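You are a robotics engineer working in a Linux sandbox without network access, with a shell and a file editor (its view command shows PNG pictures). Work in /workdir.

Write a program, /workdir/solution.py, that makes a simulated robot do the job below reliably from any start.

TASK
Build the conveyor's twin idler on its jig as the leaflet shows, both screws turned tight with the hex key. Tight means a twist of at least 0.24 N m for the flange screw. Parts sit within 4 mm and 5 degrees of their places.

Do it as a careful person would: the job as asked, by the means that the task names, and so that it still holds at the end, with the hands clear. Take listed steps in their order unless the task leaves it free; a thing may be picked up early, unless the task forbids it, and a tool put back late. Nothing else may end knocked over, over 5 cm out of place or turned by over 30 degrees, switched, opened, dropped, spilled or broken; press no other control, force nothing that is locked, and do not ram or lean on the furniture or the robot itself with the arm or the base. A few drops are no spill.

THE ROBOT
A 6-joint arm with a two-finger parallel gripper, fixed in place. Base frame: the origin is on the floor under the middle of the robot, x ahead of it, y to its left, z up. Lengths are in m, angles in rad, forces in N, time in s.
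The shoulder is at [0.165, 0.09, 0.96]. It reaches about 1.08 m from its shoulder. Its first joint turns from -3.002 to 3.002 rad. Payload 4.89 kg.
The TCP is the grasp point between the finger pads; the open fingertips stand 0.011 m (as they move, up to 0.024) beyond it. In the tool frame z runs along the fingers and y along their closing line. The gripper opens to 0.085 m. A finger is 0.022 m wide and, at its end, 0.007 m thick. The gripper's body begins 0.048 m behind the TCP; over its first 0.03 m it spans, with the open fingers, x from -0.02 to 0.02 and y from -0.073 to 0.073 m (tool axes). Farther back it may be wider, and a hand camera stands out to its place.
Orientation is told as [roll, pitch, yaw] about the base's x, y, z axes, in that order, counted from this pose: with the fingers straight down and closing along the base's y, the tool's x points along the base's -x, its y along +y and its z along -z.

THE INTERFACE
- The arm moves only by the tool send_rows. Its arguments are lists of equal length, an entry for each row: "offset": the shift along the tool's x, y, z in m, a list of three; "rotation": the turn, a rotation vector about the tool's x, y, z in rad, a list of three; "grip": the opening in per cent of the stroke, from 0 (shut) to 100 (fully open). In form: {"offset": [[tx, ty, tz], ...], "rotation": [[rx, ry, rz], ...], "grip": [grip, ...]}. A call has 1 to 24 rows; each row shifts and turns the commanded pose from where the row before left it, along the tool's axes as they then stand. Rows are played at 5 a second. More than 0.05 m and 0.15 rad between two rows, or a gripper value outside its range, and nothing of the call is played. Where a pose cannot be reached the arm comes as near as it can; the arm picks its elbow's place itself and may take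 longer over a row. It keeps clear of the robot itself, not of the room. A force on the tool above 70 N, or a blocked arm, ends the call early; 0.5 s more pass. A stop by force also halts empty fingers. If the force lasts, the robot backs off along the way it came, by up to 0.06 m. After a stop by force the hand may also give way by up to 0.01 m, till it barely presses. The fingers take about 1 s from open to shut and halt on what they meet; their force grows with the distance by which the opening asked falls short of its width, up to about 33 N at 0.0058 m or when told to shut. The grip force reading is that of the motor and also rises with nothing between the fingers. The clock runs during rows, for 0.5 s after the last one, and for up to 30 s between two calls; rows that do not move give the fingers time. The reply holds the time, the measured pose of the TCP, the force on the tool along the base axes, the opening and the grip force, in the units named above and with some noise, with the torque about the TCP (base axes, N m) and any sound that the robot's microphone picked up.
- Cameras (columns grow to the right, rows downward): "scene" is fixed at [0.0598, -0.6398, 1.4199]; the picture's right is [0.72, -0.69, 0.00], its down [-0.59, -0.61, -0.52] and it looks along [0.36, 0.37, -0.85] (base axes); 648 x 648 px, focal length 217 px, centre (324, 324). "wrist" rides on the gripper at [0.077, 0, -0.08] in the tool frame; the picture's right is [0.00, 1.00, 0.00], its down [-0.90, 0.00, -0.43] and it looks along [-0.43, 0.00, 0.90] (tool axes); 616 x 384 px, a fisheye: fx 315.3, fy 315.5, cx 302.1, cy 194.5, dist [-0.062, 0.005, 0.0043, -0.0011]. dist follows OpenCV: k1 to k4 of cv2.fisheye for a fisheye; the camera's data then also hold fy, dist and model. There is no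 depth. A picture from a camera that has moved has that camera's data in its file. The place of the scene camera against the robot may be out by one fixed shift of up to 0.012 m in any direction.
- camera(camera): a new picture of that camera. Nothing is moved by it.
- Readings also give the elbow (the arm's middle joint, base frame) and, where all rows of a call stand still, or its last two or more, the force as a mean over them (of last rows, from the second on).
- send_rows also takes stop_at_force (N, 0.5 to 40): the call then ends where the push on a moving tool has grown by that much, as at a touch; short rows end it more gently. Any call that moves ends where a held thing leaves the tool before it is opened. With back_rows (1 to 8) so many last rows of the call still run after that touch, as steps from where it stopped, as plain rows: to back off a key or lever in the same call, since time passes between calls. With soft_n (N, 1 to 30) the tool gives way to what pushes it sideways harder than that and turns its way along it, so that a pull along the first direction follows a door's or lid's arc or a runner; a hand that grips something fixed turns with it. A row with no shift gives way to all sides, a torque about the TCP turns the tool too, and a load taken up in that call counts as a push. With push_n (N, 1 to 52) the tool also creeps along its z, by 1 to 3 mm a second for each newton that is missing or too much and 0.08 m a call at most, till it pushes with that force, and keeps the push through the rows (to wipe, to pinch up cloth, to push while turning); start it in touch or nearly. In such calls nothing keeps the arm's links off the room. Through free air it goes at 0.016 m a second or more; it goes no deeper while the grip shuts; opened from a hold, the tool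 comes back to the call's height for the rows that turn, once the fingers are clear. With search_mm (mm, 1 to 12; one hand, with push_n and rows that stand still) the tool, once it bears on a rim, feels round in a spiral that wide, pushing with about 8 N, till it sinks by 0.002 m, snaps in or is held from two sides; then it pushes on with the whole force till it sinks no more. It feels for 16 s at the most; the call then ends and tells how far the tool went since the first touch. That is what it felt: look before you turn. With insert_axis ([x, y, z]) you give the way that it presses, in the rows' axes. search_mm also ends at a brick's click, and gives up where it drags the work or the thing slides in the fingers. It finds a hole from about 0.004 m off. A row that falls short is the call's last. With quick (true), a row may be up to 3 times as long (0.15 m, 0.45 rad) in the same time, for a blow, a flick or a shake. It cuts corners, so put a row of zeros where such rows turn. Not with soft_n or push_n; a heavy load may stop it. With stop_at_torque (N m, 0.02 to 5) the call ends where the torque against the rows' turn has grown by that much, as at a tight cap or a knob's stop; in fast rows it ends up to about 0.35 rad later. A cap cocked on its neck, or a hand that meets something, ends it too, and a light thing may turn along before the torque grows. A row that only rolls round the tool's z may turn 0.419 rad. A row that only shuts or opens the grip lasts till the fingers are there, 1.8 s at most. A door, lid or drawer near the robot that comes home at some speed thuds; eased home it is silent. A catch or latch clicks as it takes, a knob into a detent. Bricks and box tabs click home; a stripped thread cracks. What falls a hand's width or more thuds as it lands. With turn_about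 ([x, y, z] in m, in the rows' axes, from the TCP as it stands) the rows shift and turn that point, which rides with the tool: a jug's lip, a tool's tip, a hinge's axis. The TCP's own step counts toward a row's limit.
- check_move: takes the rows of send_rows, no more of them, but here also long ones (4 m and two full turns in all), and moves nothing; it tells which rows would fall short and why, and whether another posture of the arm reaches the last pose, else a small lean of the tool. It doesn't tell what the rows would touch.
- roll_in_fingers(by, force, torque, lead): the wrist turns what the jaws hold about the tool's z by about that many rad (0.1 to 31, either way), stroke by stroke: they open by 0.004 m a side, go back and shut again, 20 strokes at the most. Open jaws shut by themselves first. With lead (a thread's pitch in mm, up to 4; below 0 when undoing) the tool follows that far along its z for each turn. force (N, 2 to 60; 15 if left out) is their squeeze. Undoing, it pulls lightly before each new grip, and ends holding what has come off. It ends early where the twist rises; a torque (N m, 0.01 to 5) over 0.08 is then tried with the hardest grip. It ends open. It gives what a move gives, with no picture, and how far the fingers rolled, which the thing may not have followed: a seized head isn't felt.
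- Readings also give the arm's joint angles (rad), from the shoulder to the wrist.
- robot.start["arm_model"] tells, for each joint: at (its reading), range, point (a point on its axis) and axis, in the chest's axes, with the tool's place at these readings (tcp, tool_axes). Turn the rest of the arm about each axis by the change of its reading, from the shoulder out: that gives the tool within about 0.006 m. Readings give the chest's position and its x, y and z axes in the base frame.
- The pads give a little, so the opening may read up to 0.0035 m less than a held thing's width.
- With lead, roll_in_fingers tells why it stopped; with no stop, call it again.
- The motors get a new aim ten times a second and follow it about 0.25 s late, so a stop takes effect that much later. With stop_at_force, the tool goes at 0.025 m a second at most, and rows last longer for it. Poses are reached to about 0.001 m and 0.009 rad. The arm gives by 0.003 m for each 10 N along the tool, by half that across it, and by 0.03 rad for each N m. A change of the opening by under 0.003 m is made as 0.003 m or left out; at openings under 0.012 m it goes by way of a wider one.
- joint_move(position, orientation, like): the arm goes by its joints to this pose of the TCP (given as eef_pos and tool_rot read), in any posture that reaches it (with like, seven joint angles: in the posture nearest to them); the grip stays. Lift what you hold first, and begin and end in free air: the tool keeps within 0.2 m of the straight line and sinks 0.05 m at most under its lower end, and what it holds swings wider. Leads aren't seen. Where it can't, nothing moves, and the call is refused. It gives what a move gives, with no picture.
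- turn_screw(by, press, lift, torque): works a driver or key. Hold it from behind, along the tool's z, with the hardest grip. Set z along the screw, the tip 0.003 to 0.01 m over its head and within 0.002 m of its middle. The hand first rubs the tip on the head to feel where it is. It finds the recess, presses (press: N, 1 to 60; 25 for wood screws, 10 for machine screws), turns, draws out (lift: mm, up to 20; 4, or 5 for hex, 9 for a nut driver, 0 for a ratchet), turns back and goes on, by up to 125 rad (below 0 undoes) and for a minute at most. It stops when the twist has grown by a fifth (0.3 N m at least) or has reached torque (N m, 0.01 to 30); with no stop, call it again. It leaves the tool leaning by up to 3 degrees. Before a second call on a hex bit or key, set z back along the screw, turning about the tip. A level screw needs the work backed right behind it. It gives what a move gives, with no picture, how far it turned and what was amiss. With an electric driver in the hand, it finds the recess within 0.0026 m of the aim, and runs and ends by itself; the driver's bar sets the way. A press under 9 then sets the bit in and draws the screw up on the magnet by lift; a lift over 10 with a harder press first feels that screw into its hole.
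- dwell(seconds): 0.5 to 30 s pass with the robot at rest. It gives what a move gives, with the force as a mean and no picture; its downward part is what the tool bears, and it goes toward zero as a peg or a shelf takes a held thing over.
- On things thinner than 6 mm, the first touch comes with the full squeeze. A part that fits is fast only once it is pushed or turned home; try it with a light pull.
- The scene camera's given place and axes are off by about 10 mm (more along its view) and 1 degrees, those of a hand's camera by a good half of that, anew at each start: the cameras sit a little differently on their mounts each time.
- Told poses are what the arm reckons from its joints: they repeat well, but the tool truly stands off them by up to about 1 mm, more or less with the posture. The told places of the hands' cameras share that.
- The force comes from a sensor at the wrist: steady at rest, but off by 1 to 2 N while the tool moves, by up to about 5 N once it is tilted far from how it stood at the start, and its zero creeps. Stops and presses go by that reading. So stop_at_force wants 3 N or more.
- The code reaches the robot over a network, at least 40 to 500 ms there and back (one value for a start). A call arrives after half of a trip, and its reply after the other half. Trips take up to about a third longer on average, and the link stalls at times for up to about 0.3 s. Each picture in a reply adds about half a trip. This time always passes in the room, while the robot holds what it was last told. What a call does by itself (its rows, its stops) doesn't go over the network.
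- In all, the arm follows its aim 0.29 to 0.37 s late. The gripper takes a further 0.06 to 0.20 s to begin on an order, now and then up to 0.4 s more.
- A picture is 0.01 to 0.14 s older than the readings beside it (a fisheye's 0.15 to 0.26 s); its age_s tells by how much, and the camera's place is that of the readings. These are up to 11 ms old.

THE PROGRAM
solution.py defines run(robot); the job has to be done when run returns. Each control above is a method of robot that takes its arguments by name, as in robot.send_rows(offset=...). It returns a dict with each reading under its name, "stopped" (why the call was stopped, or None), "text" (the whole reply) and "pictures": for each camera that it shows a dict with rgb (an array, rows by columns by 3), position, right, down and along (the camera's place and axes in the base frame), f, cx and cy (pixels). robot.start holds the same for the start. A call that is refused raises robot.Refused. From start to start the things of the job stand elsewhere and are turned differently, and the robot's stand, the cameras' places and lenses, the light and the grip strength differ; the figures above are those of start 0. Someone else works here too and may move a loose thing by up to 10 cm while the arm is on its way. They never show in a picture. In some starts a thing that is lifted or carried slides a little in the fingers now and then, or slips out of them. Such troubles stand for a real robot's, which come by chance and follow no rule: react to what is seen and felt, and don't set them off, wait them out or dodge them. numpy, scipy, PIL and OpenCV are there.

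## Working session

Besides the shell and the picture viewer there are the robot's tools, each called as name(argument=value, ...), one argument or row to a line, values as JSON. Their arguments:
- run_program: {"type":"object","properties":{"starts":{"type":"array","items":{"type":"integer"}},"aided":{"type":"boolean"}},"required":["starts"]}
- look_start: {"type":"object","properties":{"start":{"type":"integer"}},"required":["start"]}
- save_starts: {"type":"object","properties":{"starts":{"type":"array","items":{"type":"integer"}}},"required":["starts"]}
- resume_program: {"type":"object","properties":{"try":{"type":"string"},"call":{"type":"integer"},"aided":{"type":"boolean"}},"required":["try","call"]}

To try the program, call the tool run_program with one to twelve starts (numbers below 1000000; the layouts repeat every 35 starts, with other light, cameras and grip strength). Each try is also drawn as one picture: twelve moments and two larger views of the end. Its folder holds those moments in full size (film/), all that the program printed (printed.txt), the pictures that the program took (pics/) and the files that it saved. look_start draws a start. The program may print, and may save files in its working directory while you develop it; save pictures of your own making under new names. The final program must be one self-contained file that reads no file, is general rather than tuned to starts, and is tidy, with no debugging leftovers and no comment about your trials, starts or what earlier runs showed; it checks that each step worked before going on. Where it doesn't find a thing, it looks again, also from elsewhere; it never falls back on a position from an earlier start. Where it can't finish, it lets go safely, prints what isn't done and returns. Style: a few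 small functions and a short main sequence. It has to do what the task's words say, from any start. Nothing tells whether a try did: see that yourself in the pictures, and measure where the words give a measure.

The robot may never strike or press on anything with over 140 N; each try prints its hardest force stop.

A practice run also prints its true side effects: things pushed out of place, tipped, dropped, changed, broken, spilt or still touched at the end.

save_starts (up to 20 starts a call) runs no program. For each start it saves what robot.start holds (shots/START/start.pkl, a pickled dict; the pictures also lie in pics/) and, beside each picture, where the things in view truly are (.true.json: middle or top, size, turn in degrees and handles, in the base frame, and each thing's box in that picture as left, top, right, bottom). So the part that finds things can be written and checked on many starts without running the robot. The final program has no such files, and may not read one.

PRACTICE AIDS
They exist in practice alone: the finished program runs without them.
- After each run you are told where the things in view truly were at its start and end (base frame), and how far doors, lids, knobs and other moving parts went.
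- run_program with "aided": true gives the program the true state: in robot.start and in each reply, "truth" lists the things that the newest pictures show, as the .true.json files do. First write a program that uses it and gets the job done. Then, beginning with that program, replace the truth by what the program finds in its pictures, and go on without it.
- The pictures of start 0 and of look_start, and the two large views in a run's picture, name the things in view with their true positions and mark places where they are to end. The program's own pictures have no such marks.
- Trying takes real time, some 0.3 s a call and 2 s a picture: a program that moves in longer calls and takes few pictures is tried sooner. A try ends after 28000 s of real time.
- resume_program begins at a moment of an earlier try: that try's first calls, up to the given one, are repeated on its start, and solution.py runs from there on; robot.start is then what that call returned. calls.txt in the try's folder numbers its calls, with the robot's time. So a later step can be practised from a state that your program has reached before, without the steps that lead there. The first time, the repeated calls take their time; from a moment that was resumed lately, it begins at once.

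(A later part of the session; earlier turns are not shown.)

run_program(
  starts=[9,14,15,16,17,18],
  aided=true,
)

```text
start 9: the program ran to its end; ended at 2018 s after 1395 calls; force stops 0; side effects: none; picture: runs/023_start9/film.png
truly, at the start (base frame, m): bearing block middle [0.627, -0.374, 0.741], turned 32.0 degrees; belt pulley middle [0.802, -0.29, 0.726], turned 27.0 degrees; belt pulley middle [0.864, 0.055, 0.73], turned 26.0 degrees; short spacer middle [0.816, -0.184, 0.73], turned -84.0 degrees; short spacer middle [0.833, -0.337, 0.724], turned 13.0 degrees; belt pulley middle [0.666, -0.127, 0.726], turned -160.0 degrees; belt pulley middle [1.063, -0.125, 0.726], turned 133.0 degrees; long spacer middle [0.665, -0.265, 0.733], turned 92.0 degrees; long spacer middle [0.704, -0.44, 0.73], turned -97.0 degrees; belt pulley middle [0.982, 0.005, 0.726], turned -146.0 degrees; belt pulley middle [0.442, -0.319, 0.726], turned 58.0 degrees; bearing block middle [0.737, -0.35, 0.732], turned 135.0 degrees; guard pin middle [0.737, -0.045, 0.774], turned -135.0 degrees; flange screw middle [0.568, -0.236, 0.754], turned -135.0 degrees; flange screw middle [0.539, -0.264, 0.754], turned -135.0 degrees; t-handle hex key middle [0.504, -0.299, 0.776], turned -45.0 degrees
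truly, at the end (base frame, m): bearing block middle [0.627, -0.374, 0.741], turned 32.0 degrees; belt pulley middle [0.777, -0.196, 0.758], turned 29.0 degrees; belt pulley middle [0.727, -0.247, 0.78], turned 28.0 degrees; belt pulley middle [0.726, -0.247, 0.758], turned -147.0 degrees; belt pulley middle [0.934, -0.157, 0.743], turned 138.0 degrees; long spacer middle [0.777, -0.196, 0.797], turned 76.0 degrees; long spacer middle [0.726, -0.247, 0.797], turned -102.0 degrees; belt pulley middle [0.726, -0.247, 0.813], turned 84.0 degrees; belt pulley middle [0.777, -0.196, 0.78], turned 58.0 degrees; bearing block middle [0.752, -0.221, 0.745], turned 45.0 degrees; guard pin middle [0.737, -0.045, 0.774], turned -135.0 degrees; leaflet middle [0.97, -0.421, 0.853], turned -139.0 degrees
Setback: the pulley has slipped out of the fingers
Setback: the long spacer is not where it was
Setback: the pulley has slipped out of the fingers
Setback: the pulley has slipped out of the fingers
Setback: the pulley has slipped out of the fingers
Setback: the pulley has slipped out of the fingers
Setback: what is needed next was not found in a place where the hand has room
Setback: what is needed next was not found in a place where the hand has room
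Setback: what is needed next was not found in a place where the hand has room
Setback: what is needed next was not found in a place where the hand has room
Setback: what is needed next was not found in a place where the hand has room
Setback: what is needed next was not found in a place where the hand has room
Setback: what is needed next was not found in a place where the hand has room
Stopped: too many setbacks. Not done: put pulley, put bearing block, put flange screw, g flange screw, put flange screw, g flange screw, g flange screw, g flange screw, put hex key, put guard pin

start 14: the program ran to its end; ended at 3626 s after 2275 calls; force stops 0; side effects: ir guard on the floor; picture: runs/023_start14/film.png
truly, at the start (base frame, m): bearing block middle [0.474, -0.568, 0.727], turned -177.0 degrees; belt pulley middle [0.499, -0.497, 0.726], turned 124.0 degrees; belt pulley middle [0.442, -0.748, 0.726], turned -138.0 degrees; short spacer middle [0.355, -0.759, 0.724], turned -125.0 degrees; short spacer middle [0.597, -0.456, 0.724], turned 9.0 degrees; belt pulley middle [0.688, -0.482, 0.726], turned 74.0 degrees; belt pulley middle [0.813, -0.519, 0.726], turned 118.0 degrees; long spacer middle [0.437, -0.679, 0.736], turned -43.0 degrees; long spacer middle [0.672, -0.786, 0.73], turned 0.0 degrees; belt pulley middle [0.52, -0.791, 0.726], turned -84.0 degrees; belt pulley middle [0.251, -0.756, 0.726], turned -105.0 degrees; bearing block middle [0.575, -0.676, 0.736], turned 125.0 degrees; guard pin middle [0.59, -0.503, 0.774], turned -180.0 degrees; flange screw middle [0.335, -0.518, 0.754], turned -180.0 degrees; flange screw middle [0.295, -0.518, 0.754], turned -180.0 degrees; t-handle hex key middle [0.245, -0.518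, 0.776], turned -90.0 degrees
truly, at the end (base frame, m): bearing block middle [0.475, -0.638, 0.827], turned 180.0 degrees; belt pulley middle [0.511, -0.638, 0.78], turned 122.0 degrees; belt pulley middle [0.439, -0.638, 0.758], turned -132.0 degrees; belt pulley middle [0.511, -0.638, 0.758], turned 73.0 degrees; belt pulley middle [0.511, -0.638, 0.813], turned 118.0 degrees; long spacer middle [0.439, -0.638, 0.797], turned -44.0 degrees; long spacer middle [0.511, -0.638, 0.797], turned -6.0 degrees; belt pulley middle [0.439, -0.638, 0.813], turned -83.0 degrees; belt pulley middle [0.439, -0.638, 0.78], turned -90.0 degrees; bearing block middle [0.475, -0.638, 0.745], turned -180.0 degrees; flange screw middle [0.511, -0.638, 0.833], turned -39.0 degrees; flange screw middle [0.439, -0.638, 0.833], turned 175.0 degrees; leaflet middle [0.46, -0.947, 0.853], turned 179.0 degrees; t-handle hex key middle [0.247, -0.517, 0.777], turned -90.0 degrees
Setback: the arm was stopped: stopped in row 5: the held thing left the tool; the commanded pose is now the measured one
Setback: the flange screw has slipped out of the fingers
Setback: the flange screw has slipped out of the fingers
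Setback: the fingers did not get hold of the flange screw
Setback: the flange screw has slipped out of the fingers
Setback: the flange screw has slipped out of the fingers
Setback: the flange screw has slipped out of the fingers
Setback: the flange screw has slipped out of the fingers
Setback: the hex key has slipped out of the fingers
Setback: the guard pin has slipped out of the fingers
Setback: what is needed next was not found in a place where the hand has room
Setback: what is needed next was not found in a place where the hand has room
Setback: what is needed next was not found in a place where the hand has room
Setback: what is needed next was not found in a place where the hand has room
Setback: what is needed next was not found in a place where the hand has room
Setback: what is needed next was not found in a place where the hand has room
Setback: what is needed next was not found in a place where the hand has room
Stopped: too many setbacks. Not done: put guard pin

start 15: the program ran to its end; ended at 3758 s after 2248 calls; force stops 0; side effects: ir screw1 is still touched; picture: runs/023_start15/film.png
truly, at the start (base frame, m): bearing block middle [0.15, -0.616, 0.727], turned -84.0 degrees; belt pulley middle [0.571, -0.574, 0.731], turned 47.0 degrees; belt pulley middle [0.804, -0.73, 0.726], turned 79.0 degrees; short spacer middle [0.674, -0.483, 0.729], turned -119.0 degrees; short spacer middle [0.495, -0.536, 0.728], turned 69.0 degrees; belt pulley middle [0.485, -0.692, 0.726], turned 24.0 degrees; belt pulley middle [0.722, -0.613, 0.732], turned -115.0 degrees; long spacer middle [0.807, -0.595, 0.73], turned 34.0 degrees; long spacer middle [0.63, -0.418, 0.73], turned -14.0 degrees; belt pulley middle [0.746, -0.753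, 0.726], turned 73.0 degrees; belt pulley middle [0.35, -0.716, 0.726], turned -128.0 degrees; bearing block middle [0.394, -0.59, 0.733], turned 102.0 degrees; guard pin middle [0.59, -0.453, 0.774], turned -180.0 degrees; flange screw middle [0.335, -0.468, 0.754], turned -180.0 degrees; flange screw middle [0.295, -0.468, 0.754], turned -180.0 degrees; t-handle hex key middle [0.245, -0.468, 0.776], turned -90.0 degrees
truly, at the end (base frame, m): bearing block middle [0.475, -0.588, 0.745], turned 180.0 degrees; belt pulley middle [0.511, -0.588, 0.78], turned 45.0 degrees; belt pulley middle [0.511, -0.588, 0.813], turned -20.0 degrees; short spacer middle [0.511, -0.588, 0.769], turned -117.0 degrees; short spacer middle [0.439, -0.588, 0.769], turned 93.0 degrees; belt pulley middle [0.511, -0.588, 0.758], turned 19.0 degrees; belt pulley middle [0.439, -0.588, 0.758], turned -114.0 degrees; long spacer middle [0.511, -0.588, 0.797], turned 42.0 degrees; long spacer middle [0.439, -0.588, 0.797], turned -15.0 degrees; belt pulley middle [0.439, -0.588, 0.813], turned 106.0 degrees; belt pulley middle [0.439, -0.588, 0.78], turned -106.0 degrees; bearing block middle [0.476, -0.588, 0.827], turned -180.0 degrees; guard pin middle [0.59, -0.453, 0.774], turned -180.0 degrees; flange screw middle [0.439, -0.588, 0.835], turned 31.0 degrees; leaflet middle [0.455, -0.885, 0.853], turned 179.0 degrees; t-handle hex key middle [0.245, -0.468, 0.776], turned -90.0 degrees
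Setback: the bearing block has slipped out of the fingers
Setback: the pulley is not where it was
Setback: the pulley has slipped out of the fingers
Setback: the pulley has slipped out of the fingers
Setback: the pulley has slipped out of the fingers
Setback: the pulley has slipped out of the fingers
Setback: the flange screw has slipped out of the fingers
Setback: the flange screw has slipped out of the fingers
Setback: the flange screw has slipped out of the fingers
Setback: what is needed next was not found in a place where the hand has room
Setback: what is needed next was not found in a place where the hand has room
Setback: what is needed next was not found in a place where the hand has room
Setback: what is needed next was not found in a place where the hand has room
Setback: what is needed next was not found in a place where the hand has room
Setback: what is needed next was not found in a place where the hand has room
Setback: what is needed next was not found in a place where the hand has room
Stopped: too many setbacks. Not done: put flange screw, g flange screw, g flange screw, g flange screw, put hex key, put guard pin

start 16: the program ran to its end; ended at 2582 s after 1731 calls; force stops 0; side effects: none; picture: runs/023_start16/film.png
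truly, at the start (base frame, m): bearing block middle [0.553, -0.105, 0.727], turned -55.0 degrees; belt pulley middle [0.733, 0.12, 0.726], turned -48.0 degrees; belt pulley middle [0.755, -0.125, 0.732], turned 164.0 degrees; short spacer middle [0.695, -0.27, 0.724], turned 139.0 degrees; short spacer middle [0.609, -0.005, 0.724], turned -72.0 degrees; belt pulley middle [0.783, -0.211, 0.726], turned 178.0 degrees; belt pulley middle [0.482, -0.132, 0.729], turned -43.0 degrees; long spacer middle [0.646, 0.074, 0.73], turned -10.0 degrees; long spacer middle [0.822, 0.045, 0.736], turned 172.0 degrees; belt pulley middle [1.024, -0.095, 0.726], turned -49.0 degrees; belt pulley middle [0.67, -0.082, 0.73], turned 82.0 degrees; bearing block middle [0.61, -0.339, 0.736], turned -41.0 degrees; guard pin middle [0.667, 0.026, 0.774], turned -135.0 degrees; flange screw middle [0.497, -0.165, 0.754], turned -135.0 degrees; t-handle hex key middle [0.433, -0.228, 0.776], turned -45.0 degrees; black plug middle [0.3, -0.53, 0.728], turned -44.0 degrees
truly, at the end (base frame, m): bearing block middle [0.681, -0.15, 0.745], turned -135.0 degrees; belt pulley middle [0.707, -0.125, 0.758], turned -46.0 degrees; belt pulley middle [0.707, -0.125, 0.78], turned 164.0 degrees; short spacer middle [0.707, -0.126, 0.769], turned -57.0 degrees; belt pulley middle [0.656, -0.176, 0.758], turned -178.0 degrees; bearing block middle [0.681, -0.151, 0.827], turned 45.0 degrees; guard pin middle [0.667, 0.026, 0.774], turned -135.0 degrees; flange screw middle [0.65, -0.054, 0.73], turned 65.0 degrees; t-handle hex key middle [0.433, -0.228, 0.776], turned -45.0 degrees; leaflet middle [0.877, -0.341, 0.853], turned -139.0 degrees
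Setback: the short spacer has slipped out of the fingers
Setback: the short spacer has slipped out of the fingers
Setback: the pulley has slipped out of the fingers
Setback: the flange screw has slipped out of the fingers
Setback: the flange screw has slipped out of the fingers
Setback: the fingers did not get hold of the flange screw
Setback: the fingers did not get hold of the flange screw
Setback: the fingers did not get hold of the flange screw
Setback: the fingers did not get hold of the flange screw
Setback: the fingers did not get hold of the flange screw
Setback: the fingers did not get hold of the flange screw
Setback: the fingers did not get hold of the flange screw
Setback: the fingers did not get hold of the flange screw
Stopped: too many setbacks. Not done: put flange screw, g flange screw, g flange screw, g flange screw, put hex key, put guard pin

start 17: the program ran to its end; ended at 3546 s after 1941 calls; force stops 0; side effects: none; picture: runs/023_start17/film.png
truly, at the start (base frame, m): bearing block middle [0.134, -0.672, 0.73], turned -10.0 degrees; belt pulley middle [0.507, -0.494, 0.726], turned -76.0 degrees; belt pulley middle [0.502, -0.584, 0.73], turned -160.0 degrees; short spacer middle [0.786, -0.639, 0.724], turned -135.0 degrees; short spacer middle [0.569, -0.597, 0.728], turned 77.0 degrees; belt pulley middle [0.531, -0.689, 0.731], turned -118.0 degrees; belt pulley middle [0.726, -0.783, 0.726], turned 52.0 degrees; long spacer middle [0.507, -0.796, 0.73], turned 161.0 degrees; long spacer middle [0.419, -0.682, 0.736], turned -50.0 degrees; belt pulley middle [0.4, -0.453, 0.726], turned -124.0 degrees; belt pulley middle [0.19, -0.593, 0.732], turned -123.0 degrees; bearing block middle [0.296, -0.618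, 0.741], turned 98.0 degrees; guard pin middle [0.59, -0.503, 0.774], turned -180.0 degrees; flange screw middle [0.335, -0.518, 0.754], turned -180.0 degrees; flange screw middle [0.295, -0.518, 0.754], turned -180.0 degrees; t-handle hex key middle [0.245, -0.518, 0.776], turned -90.0 degrees
truly, at the end (base frame, m): bearing block middle [0.476, -0.638, 0.827], turned 0.0 degrees; belt pulley middle [0.439, -0.638, 0.758], turned -76.0 degrees; short spacer middle [0.439, -0.638, 0.769], turned -160.0 degrees; long spacer middle [0.439, -0.638, 0.797], turned 160.0 degrees; belt pulley middle [0.439, -0.638, 0.78], turned -124.0 degrees; belt pulley middle [0.439, -0.638, 0.813], turned -135.0 degrees; bearing block middle [0.475, -0.638, 0.745], turned -180.0 degrees; guard pin middle [0.59, -0.503, 0.774], turned -180.0 degrees; flange screw middle [0.332, -0.515, 0.765], turned -20.0 degrees; flange screw middle [0.439, -0.638, 0.835], turned -50.0 degrees; t-handle hex key middle [0.245, -0.518, 0.776], turned -90.0 degrees; leaflet middle [0.437, -0.937, 0.853], turned 177.0 degrees; black plug middle [-0.062, -0.637, 0.728], turned -89.0 degrees
Setback: the pulley has slipped out of the fingers
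Setback: the long spacer has slipped out of the fingers
Setback: the long spacer is not where it was
Setback: the flange screw has slipped out of the fingers
Setback: the flange screw has slipped out of the fingers
Setback: the fingers did not get hold of the flange screw
Setback: the fingers did not get hold of the flange screw
Setback: the fingers did not get hold of the flange screw
Setback: the fingers did not get hold of the flange screw
Setback: the fingers did not get hold of the flange screw
Setback: the fingers did not get hold of the flange screw
Setback: the fingers did not get hold of the flange screw
Setback: the fingers did not get hold of the flange screw
Stopped: too many setbacks. Not done: put flange screw, g flange screw, g flange screw, g flange screw, put hex key, put guard pin

start 18: the program ran to its end; ended at 1609 s after 1095 calls; force stops 1, the hardest at 70 N; side effects: ir screw0 is still touched; picture: runs/023_start18/film.png
truly, at the start (base frame, m): bearing block middle [0.329, -0.414, 0.727], turned -89.0 degrees; belt pulley middle [0.582, -0.393, 0.726], turned -121.0 degrees; belt pulley middle [0.65, -0.7, 0.726], turned -106.0 degrees; short spacer middle [0.344, -0.615, 0.724], turned -57.0 degrees; short spacer middle [0.382, -0.497, 0.73], turned 87.0 degrees; belt pulley middle [0.238, -0.66, 0.726], turned -121.0 degrees; belt pulley middle [0.497, -0.512, 0.732], turned -133.0 degrees; long spacer middle [0.532, -0.674, 0.73], turned 95.0 degrees; long spacer middle [0.417, -0.698, 0.73], turned 23.0 degrees; belt pulley middle [0.642, -0.495, 0.726], turned -34.0 degrees; belt pulley middle [0.245, -0.517, 0.731], turned 94.0 degrees; bearing block middle [-0.028, -0.629, 0.727], turned 15.0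 degrees; guard pin middle [0.44, -0.403, 0.774], turned -180.0 degrees; flange screw middle [0.185, -0.418, 0.754], turned -180.0 degrees; flange screw middle [0.145, -0.418, 0.754], turned -180.0 degrees; t-handle hex key middle [0.095, -0.418, 0.776], turned -90.0 degrees
truly, at the end (base frame, m): bearing block middle [0.325, -0.538, 0.745], turned 0.0 degrees; belt pulley middle [0.361, -0.538, 0.78], turned -119.0 degrees; belt pulley middle [0.361, -0.538, 0.813], turned -112.0 degrees; short spacer middle [0.289, -0.538, 0.769], turned -41.0 degrees; short spacer middle [0.361, -0.538, 0.769], turned -81.0 degrees; belt pulley middle [0.361, -0.538, 0.758], turned -102.0 degrees; belt pulley middle [0.289, -0.538, 0.78], turned -129.0 degrees; long spacer middle [0.361, -0.538, 0.797], turned 162.0 degrees; belt pulley middle [0.289, -0.538, 0.758], turned -32.0 degrees; bearing block middle [0.325, -0.538, 0.827], turned 0.0 degrees; guard pin middle [0.44, -0.403, 0.774], turned -180.0 degrees; flange screw middle [0.248, -0.433, 0.765], turned 25.0 degrees; flange screw middle [0.289, -0.538, 0.834], turned 40.0 degrees; t-handle hex key middle [0.095, -0.418, 0.776], turned -90.0 degrees; leaflet middle [0.395, -0.841, 0.853], turned -177.0 degrees
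Setback: the short spacer has slipped out of the fingers
Setback: the long spacer has slipped out of the fingers
Setback: the flange screw has slipped out of the fingers
Setback: the flange screw has slipped out of the fingers
Setback: the fingers did not get hold of the flange screw
Setback: there is no room to set the flange screw down
Setback: there is no room to set the flange screw down
Setback: there is no room to set the flange screw down
Setback: there is no room to set the flange screw down
Setback: there is no room to set the flange screw down
Setback: there is no room to set the flange screw down
Setback: there is no room to set the flange screw down
Stopped: too many setbacks. Not done: put flange screw, g flange screw, g flange screw, g flange screw, put hex key, put guard pin
```

```bash
cd /workdir && cat dev/ev.sh && wc -l src/*.py && cat src/f_job.py
```

```text
#!/bin/bash
# ev.sh RUN START [from-clock] : compact story of setbacks and recoveries
awk -v t=${3:-0} '$1+0>=t' /workdir/runs/$(printf %03d $1)_start$2/events.txt | grep -E "DROP|TRUTH|!! |find_stray|tilt [0-9]+ score|-> none|SEARCH|pitch [1-9]|park|SOUND|Trace|Error|END" | sed -E 's/the arm was stopped: stopped in row [0-9]+: the held thing left.*measured one/SLIP/; s/Setback//; s/ +/ /g; s/F\[.*\] //' | awk '{k=$0; sub(/^ *[0-9.]+ #[0-9]+ */,"",k); if(k!=p) print; p=k}' | cut -c1-130
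  132 src/a_geom.py
  222 src/b_see.py
  237 src/c_bench.py
  134 src/d_arm.py
  168 src/e_cell.py
  371 src/f_job.py
 1264 total


# ------------------------------------------------------------------------------------- looking round

def find_bench(arm):
    """Looks down from ever farther round the robot till the bench shows."""
    x, y, _ = arm.tool[:3, 3] - arm.shoulder
    for radius, azimuth in product((0.5, 0.6), np.arctan2(y, x) + np.array([0, 0.45, -0.45, 0.9, -0.9, 1.35, -1.35])):
        tool = upright(arm.shoulder + [radius * np.cos(azimuth), radius * np.sin(azimuth), 0.16], azimuth)
        if arm.can_go(tool):
            arm.move(tool)
            bench = sight_bench(arm.look())
            if bench is not None:
                arm.bench = bench
                return
    raise Setback("the jig is nowhere to be seen")


def views_of(cell, targets, spins, least_leans, away):
    """Views of the targets from this far away, leaning no more than the arm's reach asks."""
    arm, views = cell.arm, []
    arm.opening = STROKE
    for target, spin, least_lean in zip(targets, spins, least_leans):
        out = unit((target - arm.shoulder) * (1 - UP))
        for aside, lean in product((0, 0.3, 0.6), np.arange(least_lean, 0.9, 0.07)):
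            tool = (pose(target, lean * np.cross(out, UP) - aside * out)
                    @ upright(away * UP, np.arctan2(out[1], out[0]) + spin))
            if cell.has_room([tool], 0.008, STROKE) and (stops := cell.route(tool)):
                cell.follow(stops)
                views.append(arm.look())
                break
    return views


def survey(cell):
    """Takes views of the whole bench in three rows, each turned against the one before and against last time."""
    xs = np.linspace(-0.35, 0.29, 5)
    targets = np.c_[np.r_[xs, xs[::-1], xs], np.repeat([0.12, -0.02, -0.16], 5), np.zeros(15)]
    cell.spin = -cell.spin
    cell.views = views_of(cell, targets, cell.spin * (-1) ** np.arange(15), np.repeat([-0.25, 0, 0.3], 5), 0.22)


def settle_bench(arm, views):
    """Calibrates the camera on these views and fits the bench frame to them; tells whether they agree."""
    for reach in (0.008, 0.002):
        calibrated = calibrate(arm.camera, views)
        fits = [fit(BENCH_EDGES, views, np.eye(4), reach * np.array([1, 1, 1, 0, 0, 2]), reach) for _ in range(3)]
        change, score = max(fits, key=lambda found: found[1])
        arm.bench = arm.bench @ change
        for view in views:
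            view.tool = inverse(change) @ view.tool
    return calibrated and score > 0.25


def examine(cell, guess):
    """Looks closely from four sides at a thing that may lie anyhow; None if it is not there."""
    cell.loose.append(guess)
    views = views_of(cell, [guess.middle] * 4, (-2.2, -0.75, 0.75, 2.2), [0] * 4, 0.1)
    cell.loose.remove(guess)
    part = locate_stray(guess.kind, views or cell.views, guess.middle, cell.solids())
    return part if part.score > STRAY else None


def find_stray(cell, kind):
    """A thing of this kind that has fallen and lies anywhere on the bench; None if there is none."""
    known = cell.solids()
    guesses = [locate_stray(kind, cell.views, point, known) for point in patch_guesses(cell.views, kind, known)]
    guesses = sorted(guesses, key=lambda part: -part.score)[:3]
    parts = [examine(cell, part) for part in guesses if part.score > max(CLOSE, guesses[0].score - 0.12)]
    return max(filter(None, parts), key=lambda part: part.score, default=None)


def missing(cell):
    """The kinds of the things whose whereabouts are not known."""
    return Counter(part.kind for part in STACK + HOLDERS) - Counter(part.kind for part in (*cell.placed, *cell.loose))


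def take_stock(cell):
    """Finds the leaflet and all that is still needed: flat on the bench, back in its holder, or fallen."""
    cell.leaflet, cell.loose = find_leaflet(cell.views) or cell.leaflet, []
    cell.loose = find_parts(cell.views, missing(cell).elements(), cell.solids())
    for home in HOLDERS:
        if home not in cell.placed and missing(cell)[home.kind]:
            is_there(cell, home)
    for kind in missing(cell).elements():
        cell.loose += filter(None, [find_stray(cell, kind)])


def learn_bench(cell):
    find_bench(cell.arm)
    for _ in range(3):
        survey(cell)
        if settle_bench(cell.arm, cell.views):
            return take_stock(cell)
    raise Setback("the views of the bench do not agree")


def look_again(cell, part):
    """Corrects where the part lies by a close look, and gives the correction."""
    kind, level = part.kind, pose(part.frame[:3, 3])
    model = kind.edges if kind.edges and tilt_of(part.frame) < 0.8 else kind.contour
    spread = [0.003, 0.003, 0, 0, 0, 0.04 * (kind is BLOCK)]
    frame, score = fit(model, [cell.arm.look()], part.frame, spread, 0.003, level)
    if score < CLOSE:
        raise Setback(f"the {kind.name} is not where it was")
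    change, part.frame = frame @ inverse(part.frame), frame
    return change


def feel_top(cell, aim):
    """Feels for the aim's top with the fingertips; gives how far above its place that is, or None."""
    arm = cell.arm
    arm.opening = 0.018 if aim.kind in (PULLEY, SHORT, LONG) else 0.0  # astride the shaft, or shut
    tool = cell.plan_touch(aim, arm.opening)
    cell.travel(hoisted(raised(tool, 0.02), SHAFT_TOP + 0.035))
    rise = (arm.tool - tool)[2, 3] if arm.feel(raised(tool, -0.007), 0.005) else None
    arm.move(raised(arm.tool, 0.02), 0.01)
    return rise


def is_there(cell, aim):
    """Feels whether a thing is in this place, and notes it if so."""
    rise = feel_top(cell, aim)
    if rise is None or abs(rise) > 0.004:
        return False
    cell.placed.add(aim)
    return True


# ------------------------------------------------------------------------------------------ handling

def reach_for(cell, parts):
    """Brings the open fingers over the part that is easiest to take, and gives the grasp."""
    for _ in range(3):
        grasp = cell.plan_grasp(parts)
        if grasp is None:
            break
        cell.arm.opening = grasp.opening
        cell.travel(lifted(grasp))
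        if grasp.part in HOLDERS or not cell.can_see(grasp.part):
            return grasp
        tool = look_again(cell, grasp.part) @ grasp.tool
        if length((tool - grasp.tool)[:3, 3]) < 0.0025:
            return grasp._replace(tool=tool)
    raise Setback("what is needed next was not found in a place where the hand has room")


def has_hold(cell):
    return cell.held is not None and cell.arm.reply["width"] > cell.width - 0.004


def check_hold(cell):
    if not has_hold(cell):
        raise Setback(f"the {cell.held.kind.name} has slipped out of the fingers")


def pick(cell, parts):
    """Takes one of these parts and lifts it; gives it as it lay."""
    arm, grasp = cell.arm, reach_for(cell, parts)
    part = grasp.part
    cell.placed.discard(part)
    arm.feel(grasp.tool, 0.004)
    if length((arm.tool - grasp.tool)[:3, 3]) > 0.004 or abs(arm.grip(0) - grasp.width + 0.001) > 0.004:
        raise Setback(f"the fingers did not get hold of the {part.kind.name}")
    cell.loose = [other for other in cell.loose if other is not part]
    cell.held, cell.width = Part(part.kind, inverse(grasp.tool) @ part.frame), arm.reply["width"]
    cell.held.frame[[0, 2], 3] = (inverse(arm.tool) @ part.frame)[[0, 2], 3]
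    arm.move(lifted(grasp), 0.01)
    check_hold(cell)
    return part


def let_go(cell):
    arm = cell.arm
    arm.grip(arm.reply["width"] + SLACK)
    cell.held = None
    arm.move(raised(arm.tool, 0.04), 0.015)


def park(cell):
    """Sets the held thing down on the bare bench, and gives it as it lies there."""
    arm, tool = cell.arm, cell.plan_parking()
    part = Part(cell.held.kind, tool @ cell.held.frame)
    cell.travel(raised(tool, 0.025))
    check_hold(cell)
    arm.feel(raised(tool, -0.004), force=4)
    let_go(cell)
    if not (part.kind.edges and tilt_of(part.frame) < 0.3) and not (part := examine(cell, part)):
        raise Setback("what was set down has rolled away")
    cell.loose.append(part)
    return part


def insert(cell, aim):
    """Lowers the held thing onto its shaft or into its hole, as far as the hand can take it, and lets go."""
    arm, foot = cell.arm, aim.frame[:3, 3] * (1 - UP)
    mouth = max(solid.corners[1, 2] for solid in FIXTURES if distance(solid, foot) < 0.04)
    depth = mouth + aim.kind.depth - aim.frame[2, 3]
    tool, short = cell.plan_placing(aim, depth - 0.003)
    deepest, enough = tool[2, 3] - 0.008 * (short == 0), tool[2, 3] + min(0.008, 0.6 * (depth - short))
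    for aside in (0, 0.006, -0.006):
        cell.travel(pose(aside * unit(tool[:3, 0] * (1 - UP)) + (depth - short + 0.016) * UP) @ tool)
        for searching in (False, True, True):
            check_hold(cell)
            if searching:
                arm.search()
            arm.feel(raised(arm.tool, deepest - arm.tool[2, 3]), force=10)
            check_hold(cell)
            if arm.tool[2, 3] < enough:
                return let_go(cell)
    raise Setback(f"the {aim.kind.name} does not go into its place")


def set_down(cell):
    """Puts the held thing into a free holder if it goes in, else onto the bench; gives it as it is there."""
    for home in HOLDERS:
        if home.kind is cell.held.kind and home not in cell.placed:
            with suppress(Setback):
                insert(cell, home)
                cell.placed.add(home)
                return home
    check_hold(cell)
    return park(cell)


def free_hand(cell):
    """Puts away what the hand still holds, and draws it up."""
    cell.arm.rest(1)
    if has_hold(cell):
        set_down(cell)
    else:
        let_go(cell)
    cell.loose += [home for home in HOLDERS if home not in cell.placed]  # things may have fallen back into them


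def clear_jig(cell):
    """Moves loose parts out of the way of the stack."""
    zone = Solid(np.eye(4), box(SHAFTS, (0, 0), (SEAT - 0.002, 1)), 0.025)
    while in_way := [part for part in cell.loose if not are_clear(apply(part.frame, part.kind.points), 0, [zone])]:
        pick(cell, in_way)
        set_down(cell)


def take(cell, kind):
    """Gets a thing of this kind squarely into the hand; one that comes up askew is set down and taken again."""
    clear_jig(cell)
    parts = [part for part in cell.loose + [home for home in HOLDERS if home in cell.placed] if part.kind is kind]
    for _ in range(4):
        part, held = pick(cell, parts), cell.held
        if part in HOLDERS or kind.edges and tilt_of(held.frame) < SQUARE and length(held.middle[:2]) < 0.015:
            return
        parts = [set_down(cell)]
    raise Setback(f"the {kind.name} cannot be held squarely")


# ------------------------------------------------------------------------------------------- the job

def put(cell, aim):
    if not cell.held:
        take(cell, aim.kind)
    insert(cell, aim)


def turns_left(cell, screw):
    """Feels how high the screw stands, and gives how many turns it is from its seat."""
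    rise = feel_top(cell, screw)
    if rise is None:
        raise Setback("the screw is not felt in its shaft")
    return (screw.frame[2, 3] + rise - SEATED) / LEAD


def is_down(cell, screw):
    return turns_left(cell, screw) < 2


def run_down(cell, screw):
    """Spins the loose screw in with the fingertips till about one turn is left for the key."""
    arm, screw.frame = cell.arm, raised(screw.frame, SEATED + LEAD - screw.frame[2, 3])
    for _ in range(5):
        turns = turns_left(cell, screw) - 1
        if turns < 0.6:
            return
        arm.grip(0.022)
        arm.feel(raised(arm.tool, -0.02 - SCREW.height + 0.001), 0.004)
        arm.reply = arm.robot.roll_in_fingers(by=min(2 * np.pi * turns, 31), force=15, torque=0.07, lead=1000 * LEAD)
        arm.move(raised(arm.tool, 0.02), 0.01)


def twist(arm):
    """The torque with which the work resists a clockwise turn, read at rest."""
    arm.rest(0.5)
    return arm.reply["torque"][2]


def pull_tight(cell, idle, axis):
    """Turns the key on in small steps; tells whether the screw came tight before the wrist ran out of turn."""
    arm = cell.arm
    while twist(arm) - idle < TIGHT:
        if arm.posture(arm.tool).roll > 2.95:
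            return False
        arm.roll(0.035, 0.04, axis)
        check_hold(cell)
    return True


def tighten(cell, screw):
    """Turns the screw with the key, stroke by stroke, till it is tight."""
    arm, over = cell.arm, raised(screw.frame, KEY.depth)
    if not cell.held:
        take(cell, KEY)
    for _ in range(4):
        key = cell.held.frame
        tool = over @ pose(turn=(arm.posture(over @ inverse(key)).roll + 2.9) * UP) @ inverse(key)
        cell.travel(raised(tool, 0.016))
        idle = twist(arm)
        check_hold(cell)
        arm.feel(raised(tool, -0.008), force=4)
        key[2, 3] += max(0, (arm.tool - tool)[2, 3])  # a touch that comes early shows that the key has slid
        if arm.roll(5.4, 0.15, key[:3, 3], push_n=6, stop_at_torque=0.12) and pull_tight(cell, idle, key[:3, 3]):
            cell.tight.add(screw)
        check_hold(cell)
        arm.roll(-0.05, 0.05, key[:3, 3])
        arm.move(raised(arm.tool, 0.02), 0.005)
        if screw in cell.tight:
            return
    raise Setback("the key does not turn the screw tight")


def is_tight(cell, screw):
    return screw in cell.tight


def persist(cell, step, is_done, aim):
    """Does a step till its check holds. Before each new attempt it frees the hand and looks the bench over afresh."""
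    for attempt in range(8):
        try:
            if attempt:
                free_hand(cell)
                if is_done(cell, aim):
                    return
                survey(cell)
                take_stock(cell)
            step(cell, aim)
            if is_done(cell, aim):
                return
        except Setback as setback:
            print(f"Setback: {setback}")
    raise Setback("too many setbacks")


def leaflet_steps():
    """The job in the leaflet's order: what to do, how to tell that it is done, and where."""
    screws = [Part(SCREW, pose((x, 0, SEATED + 6 * LEAD))) for x in SHAFTS]
    return [*[(put, is_there, aim) for aim in STACK],
            *[step for screw in screws for step in ((put, is_there, screw), (run_down, is_down, screw))],
            *[(tighten, is_tight, screw) for screw in screws],
            (put, is_there, KEY_AT_HOME),
            (put, is_there, Part(PIN, raised(STACK[-1].frame, PIN.height)))]


def run(robot):
    cell, steps = Cell(Arm(robot)), leaflet_steps()
    try:
        learn_bench(cell)
        while steps:
            persist(cell, *steps[0])
            steps.pop(0)
    except (Setback, robot.Refused) as reason:
        print(f"Stopped: {reason}. Not done:", ", ".join(f"{step.__name__} {aim.kind.name}" for step, _, aim in steps))
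    with suppress(Setback, robot.Refused):
        free_hand(cell)
```

```bash
cd /workdir && cat src/e_cell.py src/d_arm.py
```

```text
# ------------------------------------------------------------------------------------------ planning

FITS = ((0.004, 0.015, 0.0), (0.002, 0.012, 0.25), (0.0007, 0.007, 0.7))  # room round the fingers, slack, cost
LIFT, SLACK = 0.035, 0.009
SQUARE = 0.15  # a thing that is held more askew than this is set down and taken again
Grasp = namedtuple("Grasp", "part tool width opening")


def hoisted(tool, height):
    """The tool raised till it is at least this high."""
    return raised(tool, np.maximum(0, height - tool[2, 3]))


def lifted(grasp):
    axis = grasp.part.frame[:3, 2]
    return pose(LIFT * (axis if axis[2] > 0.8 else UP)) @ grasp.tool


def pinching(yaw, pitch, corner, width):
    """Tool poses whose fingertips have their lower corner at this (x, z) of a frame that is turned by the yaw."""
    return (upright((0, 0, 0), yaw) @ pose(corner[:, :1] * RING[0] - corner[:, 1:] * UP, np.outer(pitch, RING[3]))
            @ pose(np.outer(np.where(pitch < 0, -0.011, 0.011), RING[0]) - tip_reach(width) * UP))


def holds(part, solid, quarter):
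    """Ways to hold the part by this solid, across its y or, a quarter turn on, across its x: width, poses, costs.

    Straight holds on much of the solid's height are cheap.
    """
    size = np.ptp(solid.corners, axis=0)
    width, height = size[1 - quarter] + 2 * solid.rounding, size[2]
    yaws = np.linspace(0, 2 * np.pi, 48 if solid.rounding else 2, endpoint=False) + quarter * np.pi / 2
    grid = np.meshgrid(yaws, np.linspace(-1.6, 1.6, 33), (-0.004, 0, 0.003, 0.006, 0.011), part.kind.gaps)
    yaw, pitch, aside, gap = np.reshape(grid, (4, -1))
    tools = pinching(yaw, pitch, np.c_[np.where(pitch < 0, aside, -aside), gap - height / 2], width)
    x, _, z = np.moveaxis(apply(inverse(tools), np.outer(np.linspace(-0.5, 0.5, 15), height * UP)), -1, 0)
    covered = ((abs(x) < 0.0075) & (z < tip_reach(width) - 0.0005)).mean(1)
    costs = np.where(covered > 0.25, 2.5 * (1 - covered) + 25 * abs(x.mean(1)) + 10 * gap, np.inf)
    ends = pose(solid.corners.mean(0), [(0, 0, 0), (np.pi, 0, 0)])
    tools = np.vstack(ends[:, None] @ tools)
    askew = np.arccos(np.clip(-tools[:, 2, 2], -1, 1))
    return width, part.frame @ tools, np.tile(costs, 2) + askew + 0.6 * (askew > SQUARE) + 1.5 * (askew > MOST_LEAN)


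class Cell:
    """What is known of the bench and of the thing in the hand, and the free ways between them."""

    def __init__(self, arm):
        self.arm, self.views, self.spin, self.leaflet = arm, [], -0.7, []
        self.loose, self.placed = [], set(HOLDERS)  # what lies about, and what is in a holder or on the jig
        self.held, self.width = None, 0.0  # the thing in the hand, with its pose in the tool frame
        self.tight = set()

    def solids(self, without=None):
        things = [part for part in (*self.loose, *self.placed) if part is not without]
        return FIXTURES + self.leaflet + [solid for part in things for solid in part.solids]

    def has_room(self, tools, margin, *widths, without=None):
        """Whether the arm can stand at all these poses without touching anything."""
        solids, (points, radii) = self.solids(without), hand_balls(margin, *widths)
        return all(self.arm.can_stand(tool) and are_clear(apply(tool, points), radii, solids)
                   and are_clear(self.arm.posture(tool).links, 0.055 + margin, solids) for tool in tools)

    def can_carry(self, load, tools, margin, without=None):
        points, solids = apply(load.frame, load.kind.points), self.solids(without)
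        return all(are_clear(apply(tool, points), margin, solids) for tool in tools)

    def can_see(self, part):
        """Whether nothing stands between the hand camera and the part."""
        eye = (self.arm.tool @ self.arm.camera.mount)[:3, 3]
        return are_clear(np.linspace(eye, part.middle + 0.006 * RING, 30)[:-4], 0, self.solids(part))

    def route(self, target):
        """The stops of a way to the target: up, across at the lowest free height, and down. None if there is none."""
        arm = self.arm
        widths = np.linspace(0, round(max(arm.opening, arm.reply["width"]), 3), 3)
        for margin, height in product((0.008, 0.003), np.arange(0.08, 0.4, 0.02)):
            stops = [hoisted(arm.tool, height), hoisted(target, height), target]
            way = raised(arm.path(*stops[:2], 0.015)[1:], -0.008)
            if self.has_room(way, margin, *widths) and (not self.held or self.can_carry(self.held, way, margin)):
                return stops if arm.can_go(*stops) else None
        return None

    def travel(self, target):
        self.follow(self.route(target))

    def follow(self, stops):
        if stops is None:
            raise Setback("there is no free way for the arm")
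        for stop, step in zip(stops, (0.03, 0.04, 0.02)):
            if not np.allclose(stop, self.arm.tool, atol=0.0015):
                self.arm.move(stop, step)

    def grasps(self, parts):
        """All grasps on these parts that are within reach, cheapest first, each with the room that it asks for."""
        options = []
        for part in parts:
            homeward = unit(self.arm.shoulder - part.middle)
            for (k, solid), quarter in product(enumerate(part.kind.shape), (0, 1)):
                if quarter and (solid.rounding or part.kind is BLOCK) or k and part.kind in (KEY, PIN):
                    continue
                width, tools, costs = holds(part, solid, quarter)
                costs += 1.2 * (k > 0 or quarter) + 0.5 * length(tools[:, :2, 2]) - 0.1 * tools[:, :3, 0] @ homeward
                above = apply(tools, box_points(finger_boxes(width)[0], 1))[..., 2].min(1) > 0
                for i in np.flatnonzero(np.isfinite(costs) & above & self.arm.can_stand(tools)):
                    options += [(costs[i] + extra, room, Grasp(part, tools[i], width, width + slack))
                                for room, slack, extra in FITS]
        return [option[1:] for option in sorted(options, key=lambda option: option[0])]

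    def plan_grasp(self, parts):
        """The cheapest grasp on any of these parts that has room, also on the way in and out; None if none has."""
        for margin, grasp in self.grasps(parts):
            part, tool, width, opening = grasp
            if not self.has_room([tool], margin, opening, width + 0.001):
                continue
            way_out = hoisted(lifted(grasp), np.array([0, 0.08, 0.1, 0.12, 0.14, 0.16]))
            if (self.has_room(way_out, margin, opening)
                    and self.can_carry(Part(part.kind, inverse(tool) @ part.frame), way_out, 0.001, part)
                    and self.arm.can_go(way_out[-1], way_out[0], tool)):
                return grasp
        return None

    def nearest_first(self, tools):
        now = self.arm.lean_and_yaw(self.arm.tool)
        return sorted(tools, key=lambda tool: length(self.arm.lean_and_yaw(tool) - now))

    def can_let_go(self, tool):
        width = round(self.arm.reply["width"], 3)
        way_out = raised(tool, np.array([0, 0.02, 0.04]))
        return self.has_room(way_out, 0.002, width + SLACK, width) and self.arm.can_go(way_out[-1], tool)

    def plan_placing(self, aim, most):
        """The tool pose that takes the held thing nearest to its aim, and how far short that is, at most `most`."""
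        yaws = np.linspace(0, 2 * np.pi, 48 if aim.kind.shape[0].rounding else 2, endpoint=False)
        tools = aim.frame @ pose(turn=np.outer(yaws, UP)) @ inverse(self.held.frame)
        for short, tool in product(np.arange(0, min(most, 0.025), 0.002), tools if aim.kind is KEY else self.nearest_first(tools)):
            if self.can_let_go(raised(tool, short + 0.002)):
                return raised(tool, short), short
        raise Setback(f"the hand has no room to put the {aim.kind.name} in")

    def plan_touch(self, aim, opening):
        """A tool pose whose fingertips rest on the top of the aim."""
        for pitch in (0, 0.5):
            tools = (upright(aim.frame[:3, 3] + 0.011 * np.sin(pitch) * UP, np.arange(48) * np.pi / 24)
                     @ pose(turn=pitch * RING[3]) @ pose(-tip_reach(opening) * UP))
            for tool in self.nearest_first(tools):
                way = raised(tool, np.arange(-0.006, 0.1, 0.01))
                if self.has_room(way, 0.002, opening + 0.006, without=aim) and self.arm.can_go(way[-1], way[0]):
                    return tool
        raise Setback(f"the hand has no room to feel for the {aim.kind.name}")

    def plan_parking(self):
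        """A tool pose that sets the held thing down on the bare bench, as near as can be to how it is best taken."""
        held, others = self.held, self.solids()[1:]
        askew = np.arctan2(held.frame[0, 2], -held.frame[2, 2])
        lean = np.clip(np.copysign(held.kind.rest, askew) - askew, -MOST_LEAN, MOST_LEAN)
        tools = upright((0, 0, 0), np.arange(12) * np.pi / 6) @ pose(turn=-lean * RING[3]) @ pose(-held.middle)
        tools = sorted(self.nearest_first(tools), key=lambda tool: -round((tool @ held.frame)[1, 2], 1))
        spots = [(x, y, 0) for x in np.arange(-0.3, 0.31, 0.02) for y in np.arange(-0.15, 0.16, 0.02)]
        for spot, tool in product(sorted(spots, key=lambda spot: np.hypot(spot[0], spot[1] - 0.13)), tools):
            points = apply(pose(spot) @ tool @ held.frame, held.kind.points)
            drop = -points[:, 2].min() * UP
            if points[:, 1].max() < 0.18 and are_clear(points + drop, 0.015, others):
                if self.can_let_go(pose(spot + drop + 0.006 * UP) @ tool):
                    return pose(spot + drop) @ tool
        raise Setback(f"there is no room to set the {held.kind.name} down")


# ------------------------------------------------------------------------------------------ the arm

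SHOULDER = np.array([[0.06, 0.0, 0.96]])  # where the first two joint axes meet, in the base frame
UPPER_ARM, FOREARM, STROKE, MOST_LEAN = 0.425, 0.392, 0.085, 0.95
Posture = namedtuple("Posture", "heading roll stretch links")


class Setback(Exception):
    """A step did not come off."""


@cache
def hand_balls(margin, *widths):
    """Middles and radii of balls that cover the hand, in the tool frame, with the fingers at all these widths."""
    pieces = [(box_points(box((0.05, 0.087), (-0.016, 0.016), (-0.115, -0.091)), 0.008), 0.005 + margin),
              (box_points(box((-0.05, -0.035), (-0.016, 0.016), (-0.115, -0.088)), 0.008), 0.005 + margin),
              (np.outer(np.linspace(-0.115, -0.24, 9), UP), 0.041 + margin)]
    for width in widths:
        for corners in finger_boxes(width):
            if corners[1, 0] < 0.015:
                corners[:, 0] += [-margin, margin]
                corners[:, 1] += margin * np.sign(corners[:, 1]) * (abs(corners[:, 1]) > max(widths) / 2)
                pieces.append((box_points(corners, 0.005), 0.0))
            else:
                pieces.append((box_points(corners, 0.011), 0.002 + margin))
    return np.vstack([points for points, _ in pieces]), np.hstack([[radius] * len(points) for points, radius in pieces])


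class Arm:
    """Moves the tool between poses in the bench frame."""

    def __init__(self, robot):
        self.robot, self.bench, self.opening, self.reply = robot, np.eye(4), STROKE, robot.start
        self.camera = Camera(robot.start["pictures"]["wrist"], self.tool)

    @property
    def tool(self):
        turn = Rotation.from_euler("xyz", self.reply["tool_rot"]).as_rotvec()
        return inverse(self.bench) @ pose(self.reply["eef_pos"], turn) @ FINGERS_DOWN

    @property
    def shoulder(self):
        return apply(inverse(self.bench), SHOULDER)[0]

    def posture(self, tools):
        """How the arm stands at this pose or these poses, with points along its links from the wrist to the elbow."""
        shoulder, wrist = self.shoulder, tools[..., :3, 3] - 0.242 * tools[..., :3, 2]
        x, y, _ = np.moveaxis(wrist - shoulder, -1, 0)
        heading = np.arctan2(y, x) - np.arcsin(np.minimum(1, 0.134 / np.hypot(x, y)))
        side = np.stack([-np.sin(heading), np.cos(heading), 0 * heading], -1)
        out = unit(np.cross(tools[..., :3, 2], side))
        joints = [wrist, wrist - 0.1 * out, wrist - 0.1 * out - 0.134 * side]
        stretch, way = length(joints[2] - shoulder), unit(joints[2] - shoulder)
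        along = ((UPPER_ARM ** 2 - FOREARM ** 2 + stretch ** 2) / (2 * stretch))[..., None]
        joints.append(shoulder + along * way + np.sqrt(np.maximum(0, UPPER_ARM ** 2 - along ** 2)) * np.cross(way, side))
        roll = np.arctan2((out * tools[..., :3, 1]).sum(-1), -(out * tools[..., :3, 0]).sum(-1))
        return Posture(heading, roll, stretch, np.linspace(joints[:-1], joints[1:], 9))

    def can_stand(self, tools):
        _, roll, stretch, _ = self.posture(tools)
        return (0.22 < stretch) & (stretch < 0.81) & (abs(roll) < 2.98) & (-tools[..., 2, 2] > np.cos(MOST_LEAN + 0.01))

    def can_go(self, *targets):
        """Asks the robot, which also knows where the arm would meet its own body."""
        poses = np.vstack([self.path(start, end, 0.045) for start, end in zip((self.tool, *targets), targets)])
        rows = self.rows(poses[np.linspace(0, len(poses) - 1, min(len(poses), 25)).round().astype(int)])
        return "fall short" not in self.robot.check_move(**rows)["text"]

    def lean_and_yaw(self, tool):
        """The tool's orientation as a yaw, counted the way the wrist can roll, followed by a lean."""
        lean, posture = swing(-UP, tool[:3, 2]), self.posture(tool)
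        yaw, near = turn_of(pose(turn=-lean) @ tool @ FINGERS_DOWN)[2], posture.heading - posture.roll
        return lean + (near + wrap(yaw - near)) * UP

    def path(self, start, end, step):
        first, last = (np.r_[tool[:3, 3], self.lean_and_yaw(tool)] for tool in (start, end))
        count = int(max(length((last - first)[:3]) / step, length((last - first)[3:]) / 0.14)) + 1
        ways = np.linspace(first, last, count + 1)
        return pose(ways[:, :3], ways[:, 3:] * (1 - UP)) @ pose(turn=ways[:, 3:] * UP) @ FINGERS_DOWN

    def rows(self, poses):
        steps = inverse(poses[:-1]) @ poses[1:]
        return {"offset": steps[:, :3, 3].tolist(), "rotation": turn_of(steps).tolist(),
                "grip": [100 * self.opening / STROKE] * len(steps)}

    def send(self, poses, **options):
        """Plays the poses; tells whether something stopped the tool on its way."""
        for first in range(0, len(poses) - 1, 24):
            self.reply = self.robot.send_rows(**self.rows(poses[first:first + 25]), **options)
            if self.reply["stopped"]:
                return True
        return False

    def move(self, target, step=0.04):
        """Goes through free air and comes to rest at the target."""
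        for _ in range(3):
            poses = self.path(self.tool, target, step)
            if self.send(np.vstack([poses, poses[-1:]])):
                raise Setback(f"the arm was stopped: {self.reply['stopped']}")
            if length(self.reply["wrist_force"]) > 12:
                raise Setback("the hand has met something")
            miss = inverse(target) @ self.tool
            if length(miss[:3, 3]) < 0.0015 and length(turn_of(miss)) < 0.015:
                return
        if length(miss[:3, 3]) > 0.005:
            raise Setback("the arm fell short")

    def feel(self, target, step=0.002, force=6):
        """Goes slowly towards the target; tells whether it touched something."""
        return self.send(self.path(self.tool, target, step), stop_at_force=force)

    def search(self):
        """Presses the held thing down and feels round for the hole that it is to enter."""
        self.send(np.array([self.tool] * 3), push_n=10, search_mm=5, insert_axis=(-self.tool[2, :3]).tolist())

    def roll(self, angle, step, about, **options):
        """Turns the tool clockwise about a vertical through a point of the tool frame; tells whether it was stopped."""
        turns = pose(about, np.outer(np.linspace(0, angle, int(abs(angle) / step) + 2), -self.tool[2, :3]))
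        return self.send(turns @ pose(-about), **options)

    def rest(self, seconds):
        self.reply = self.robot.dwell(seconds=seconds)

    def grip(self, opening):
        """Sets the fingers and gives the width that they reach."""
        self.opening = min(opening, STROKE)
        self.send(np.array([self.tool] * 2))
        return self.reply["width"]

    def look(self):
        picture = self.robot.camera(camera="wrist")["pictures"]["wrist"]
        return View(self.camera, picture["rgb"], self.tool, self.reply["width"])
```

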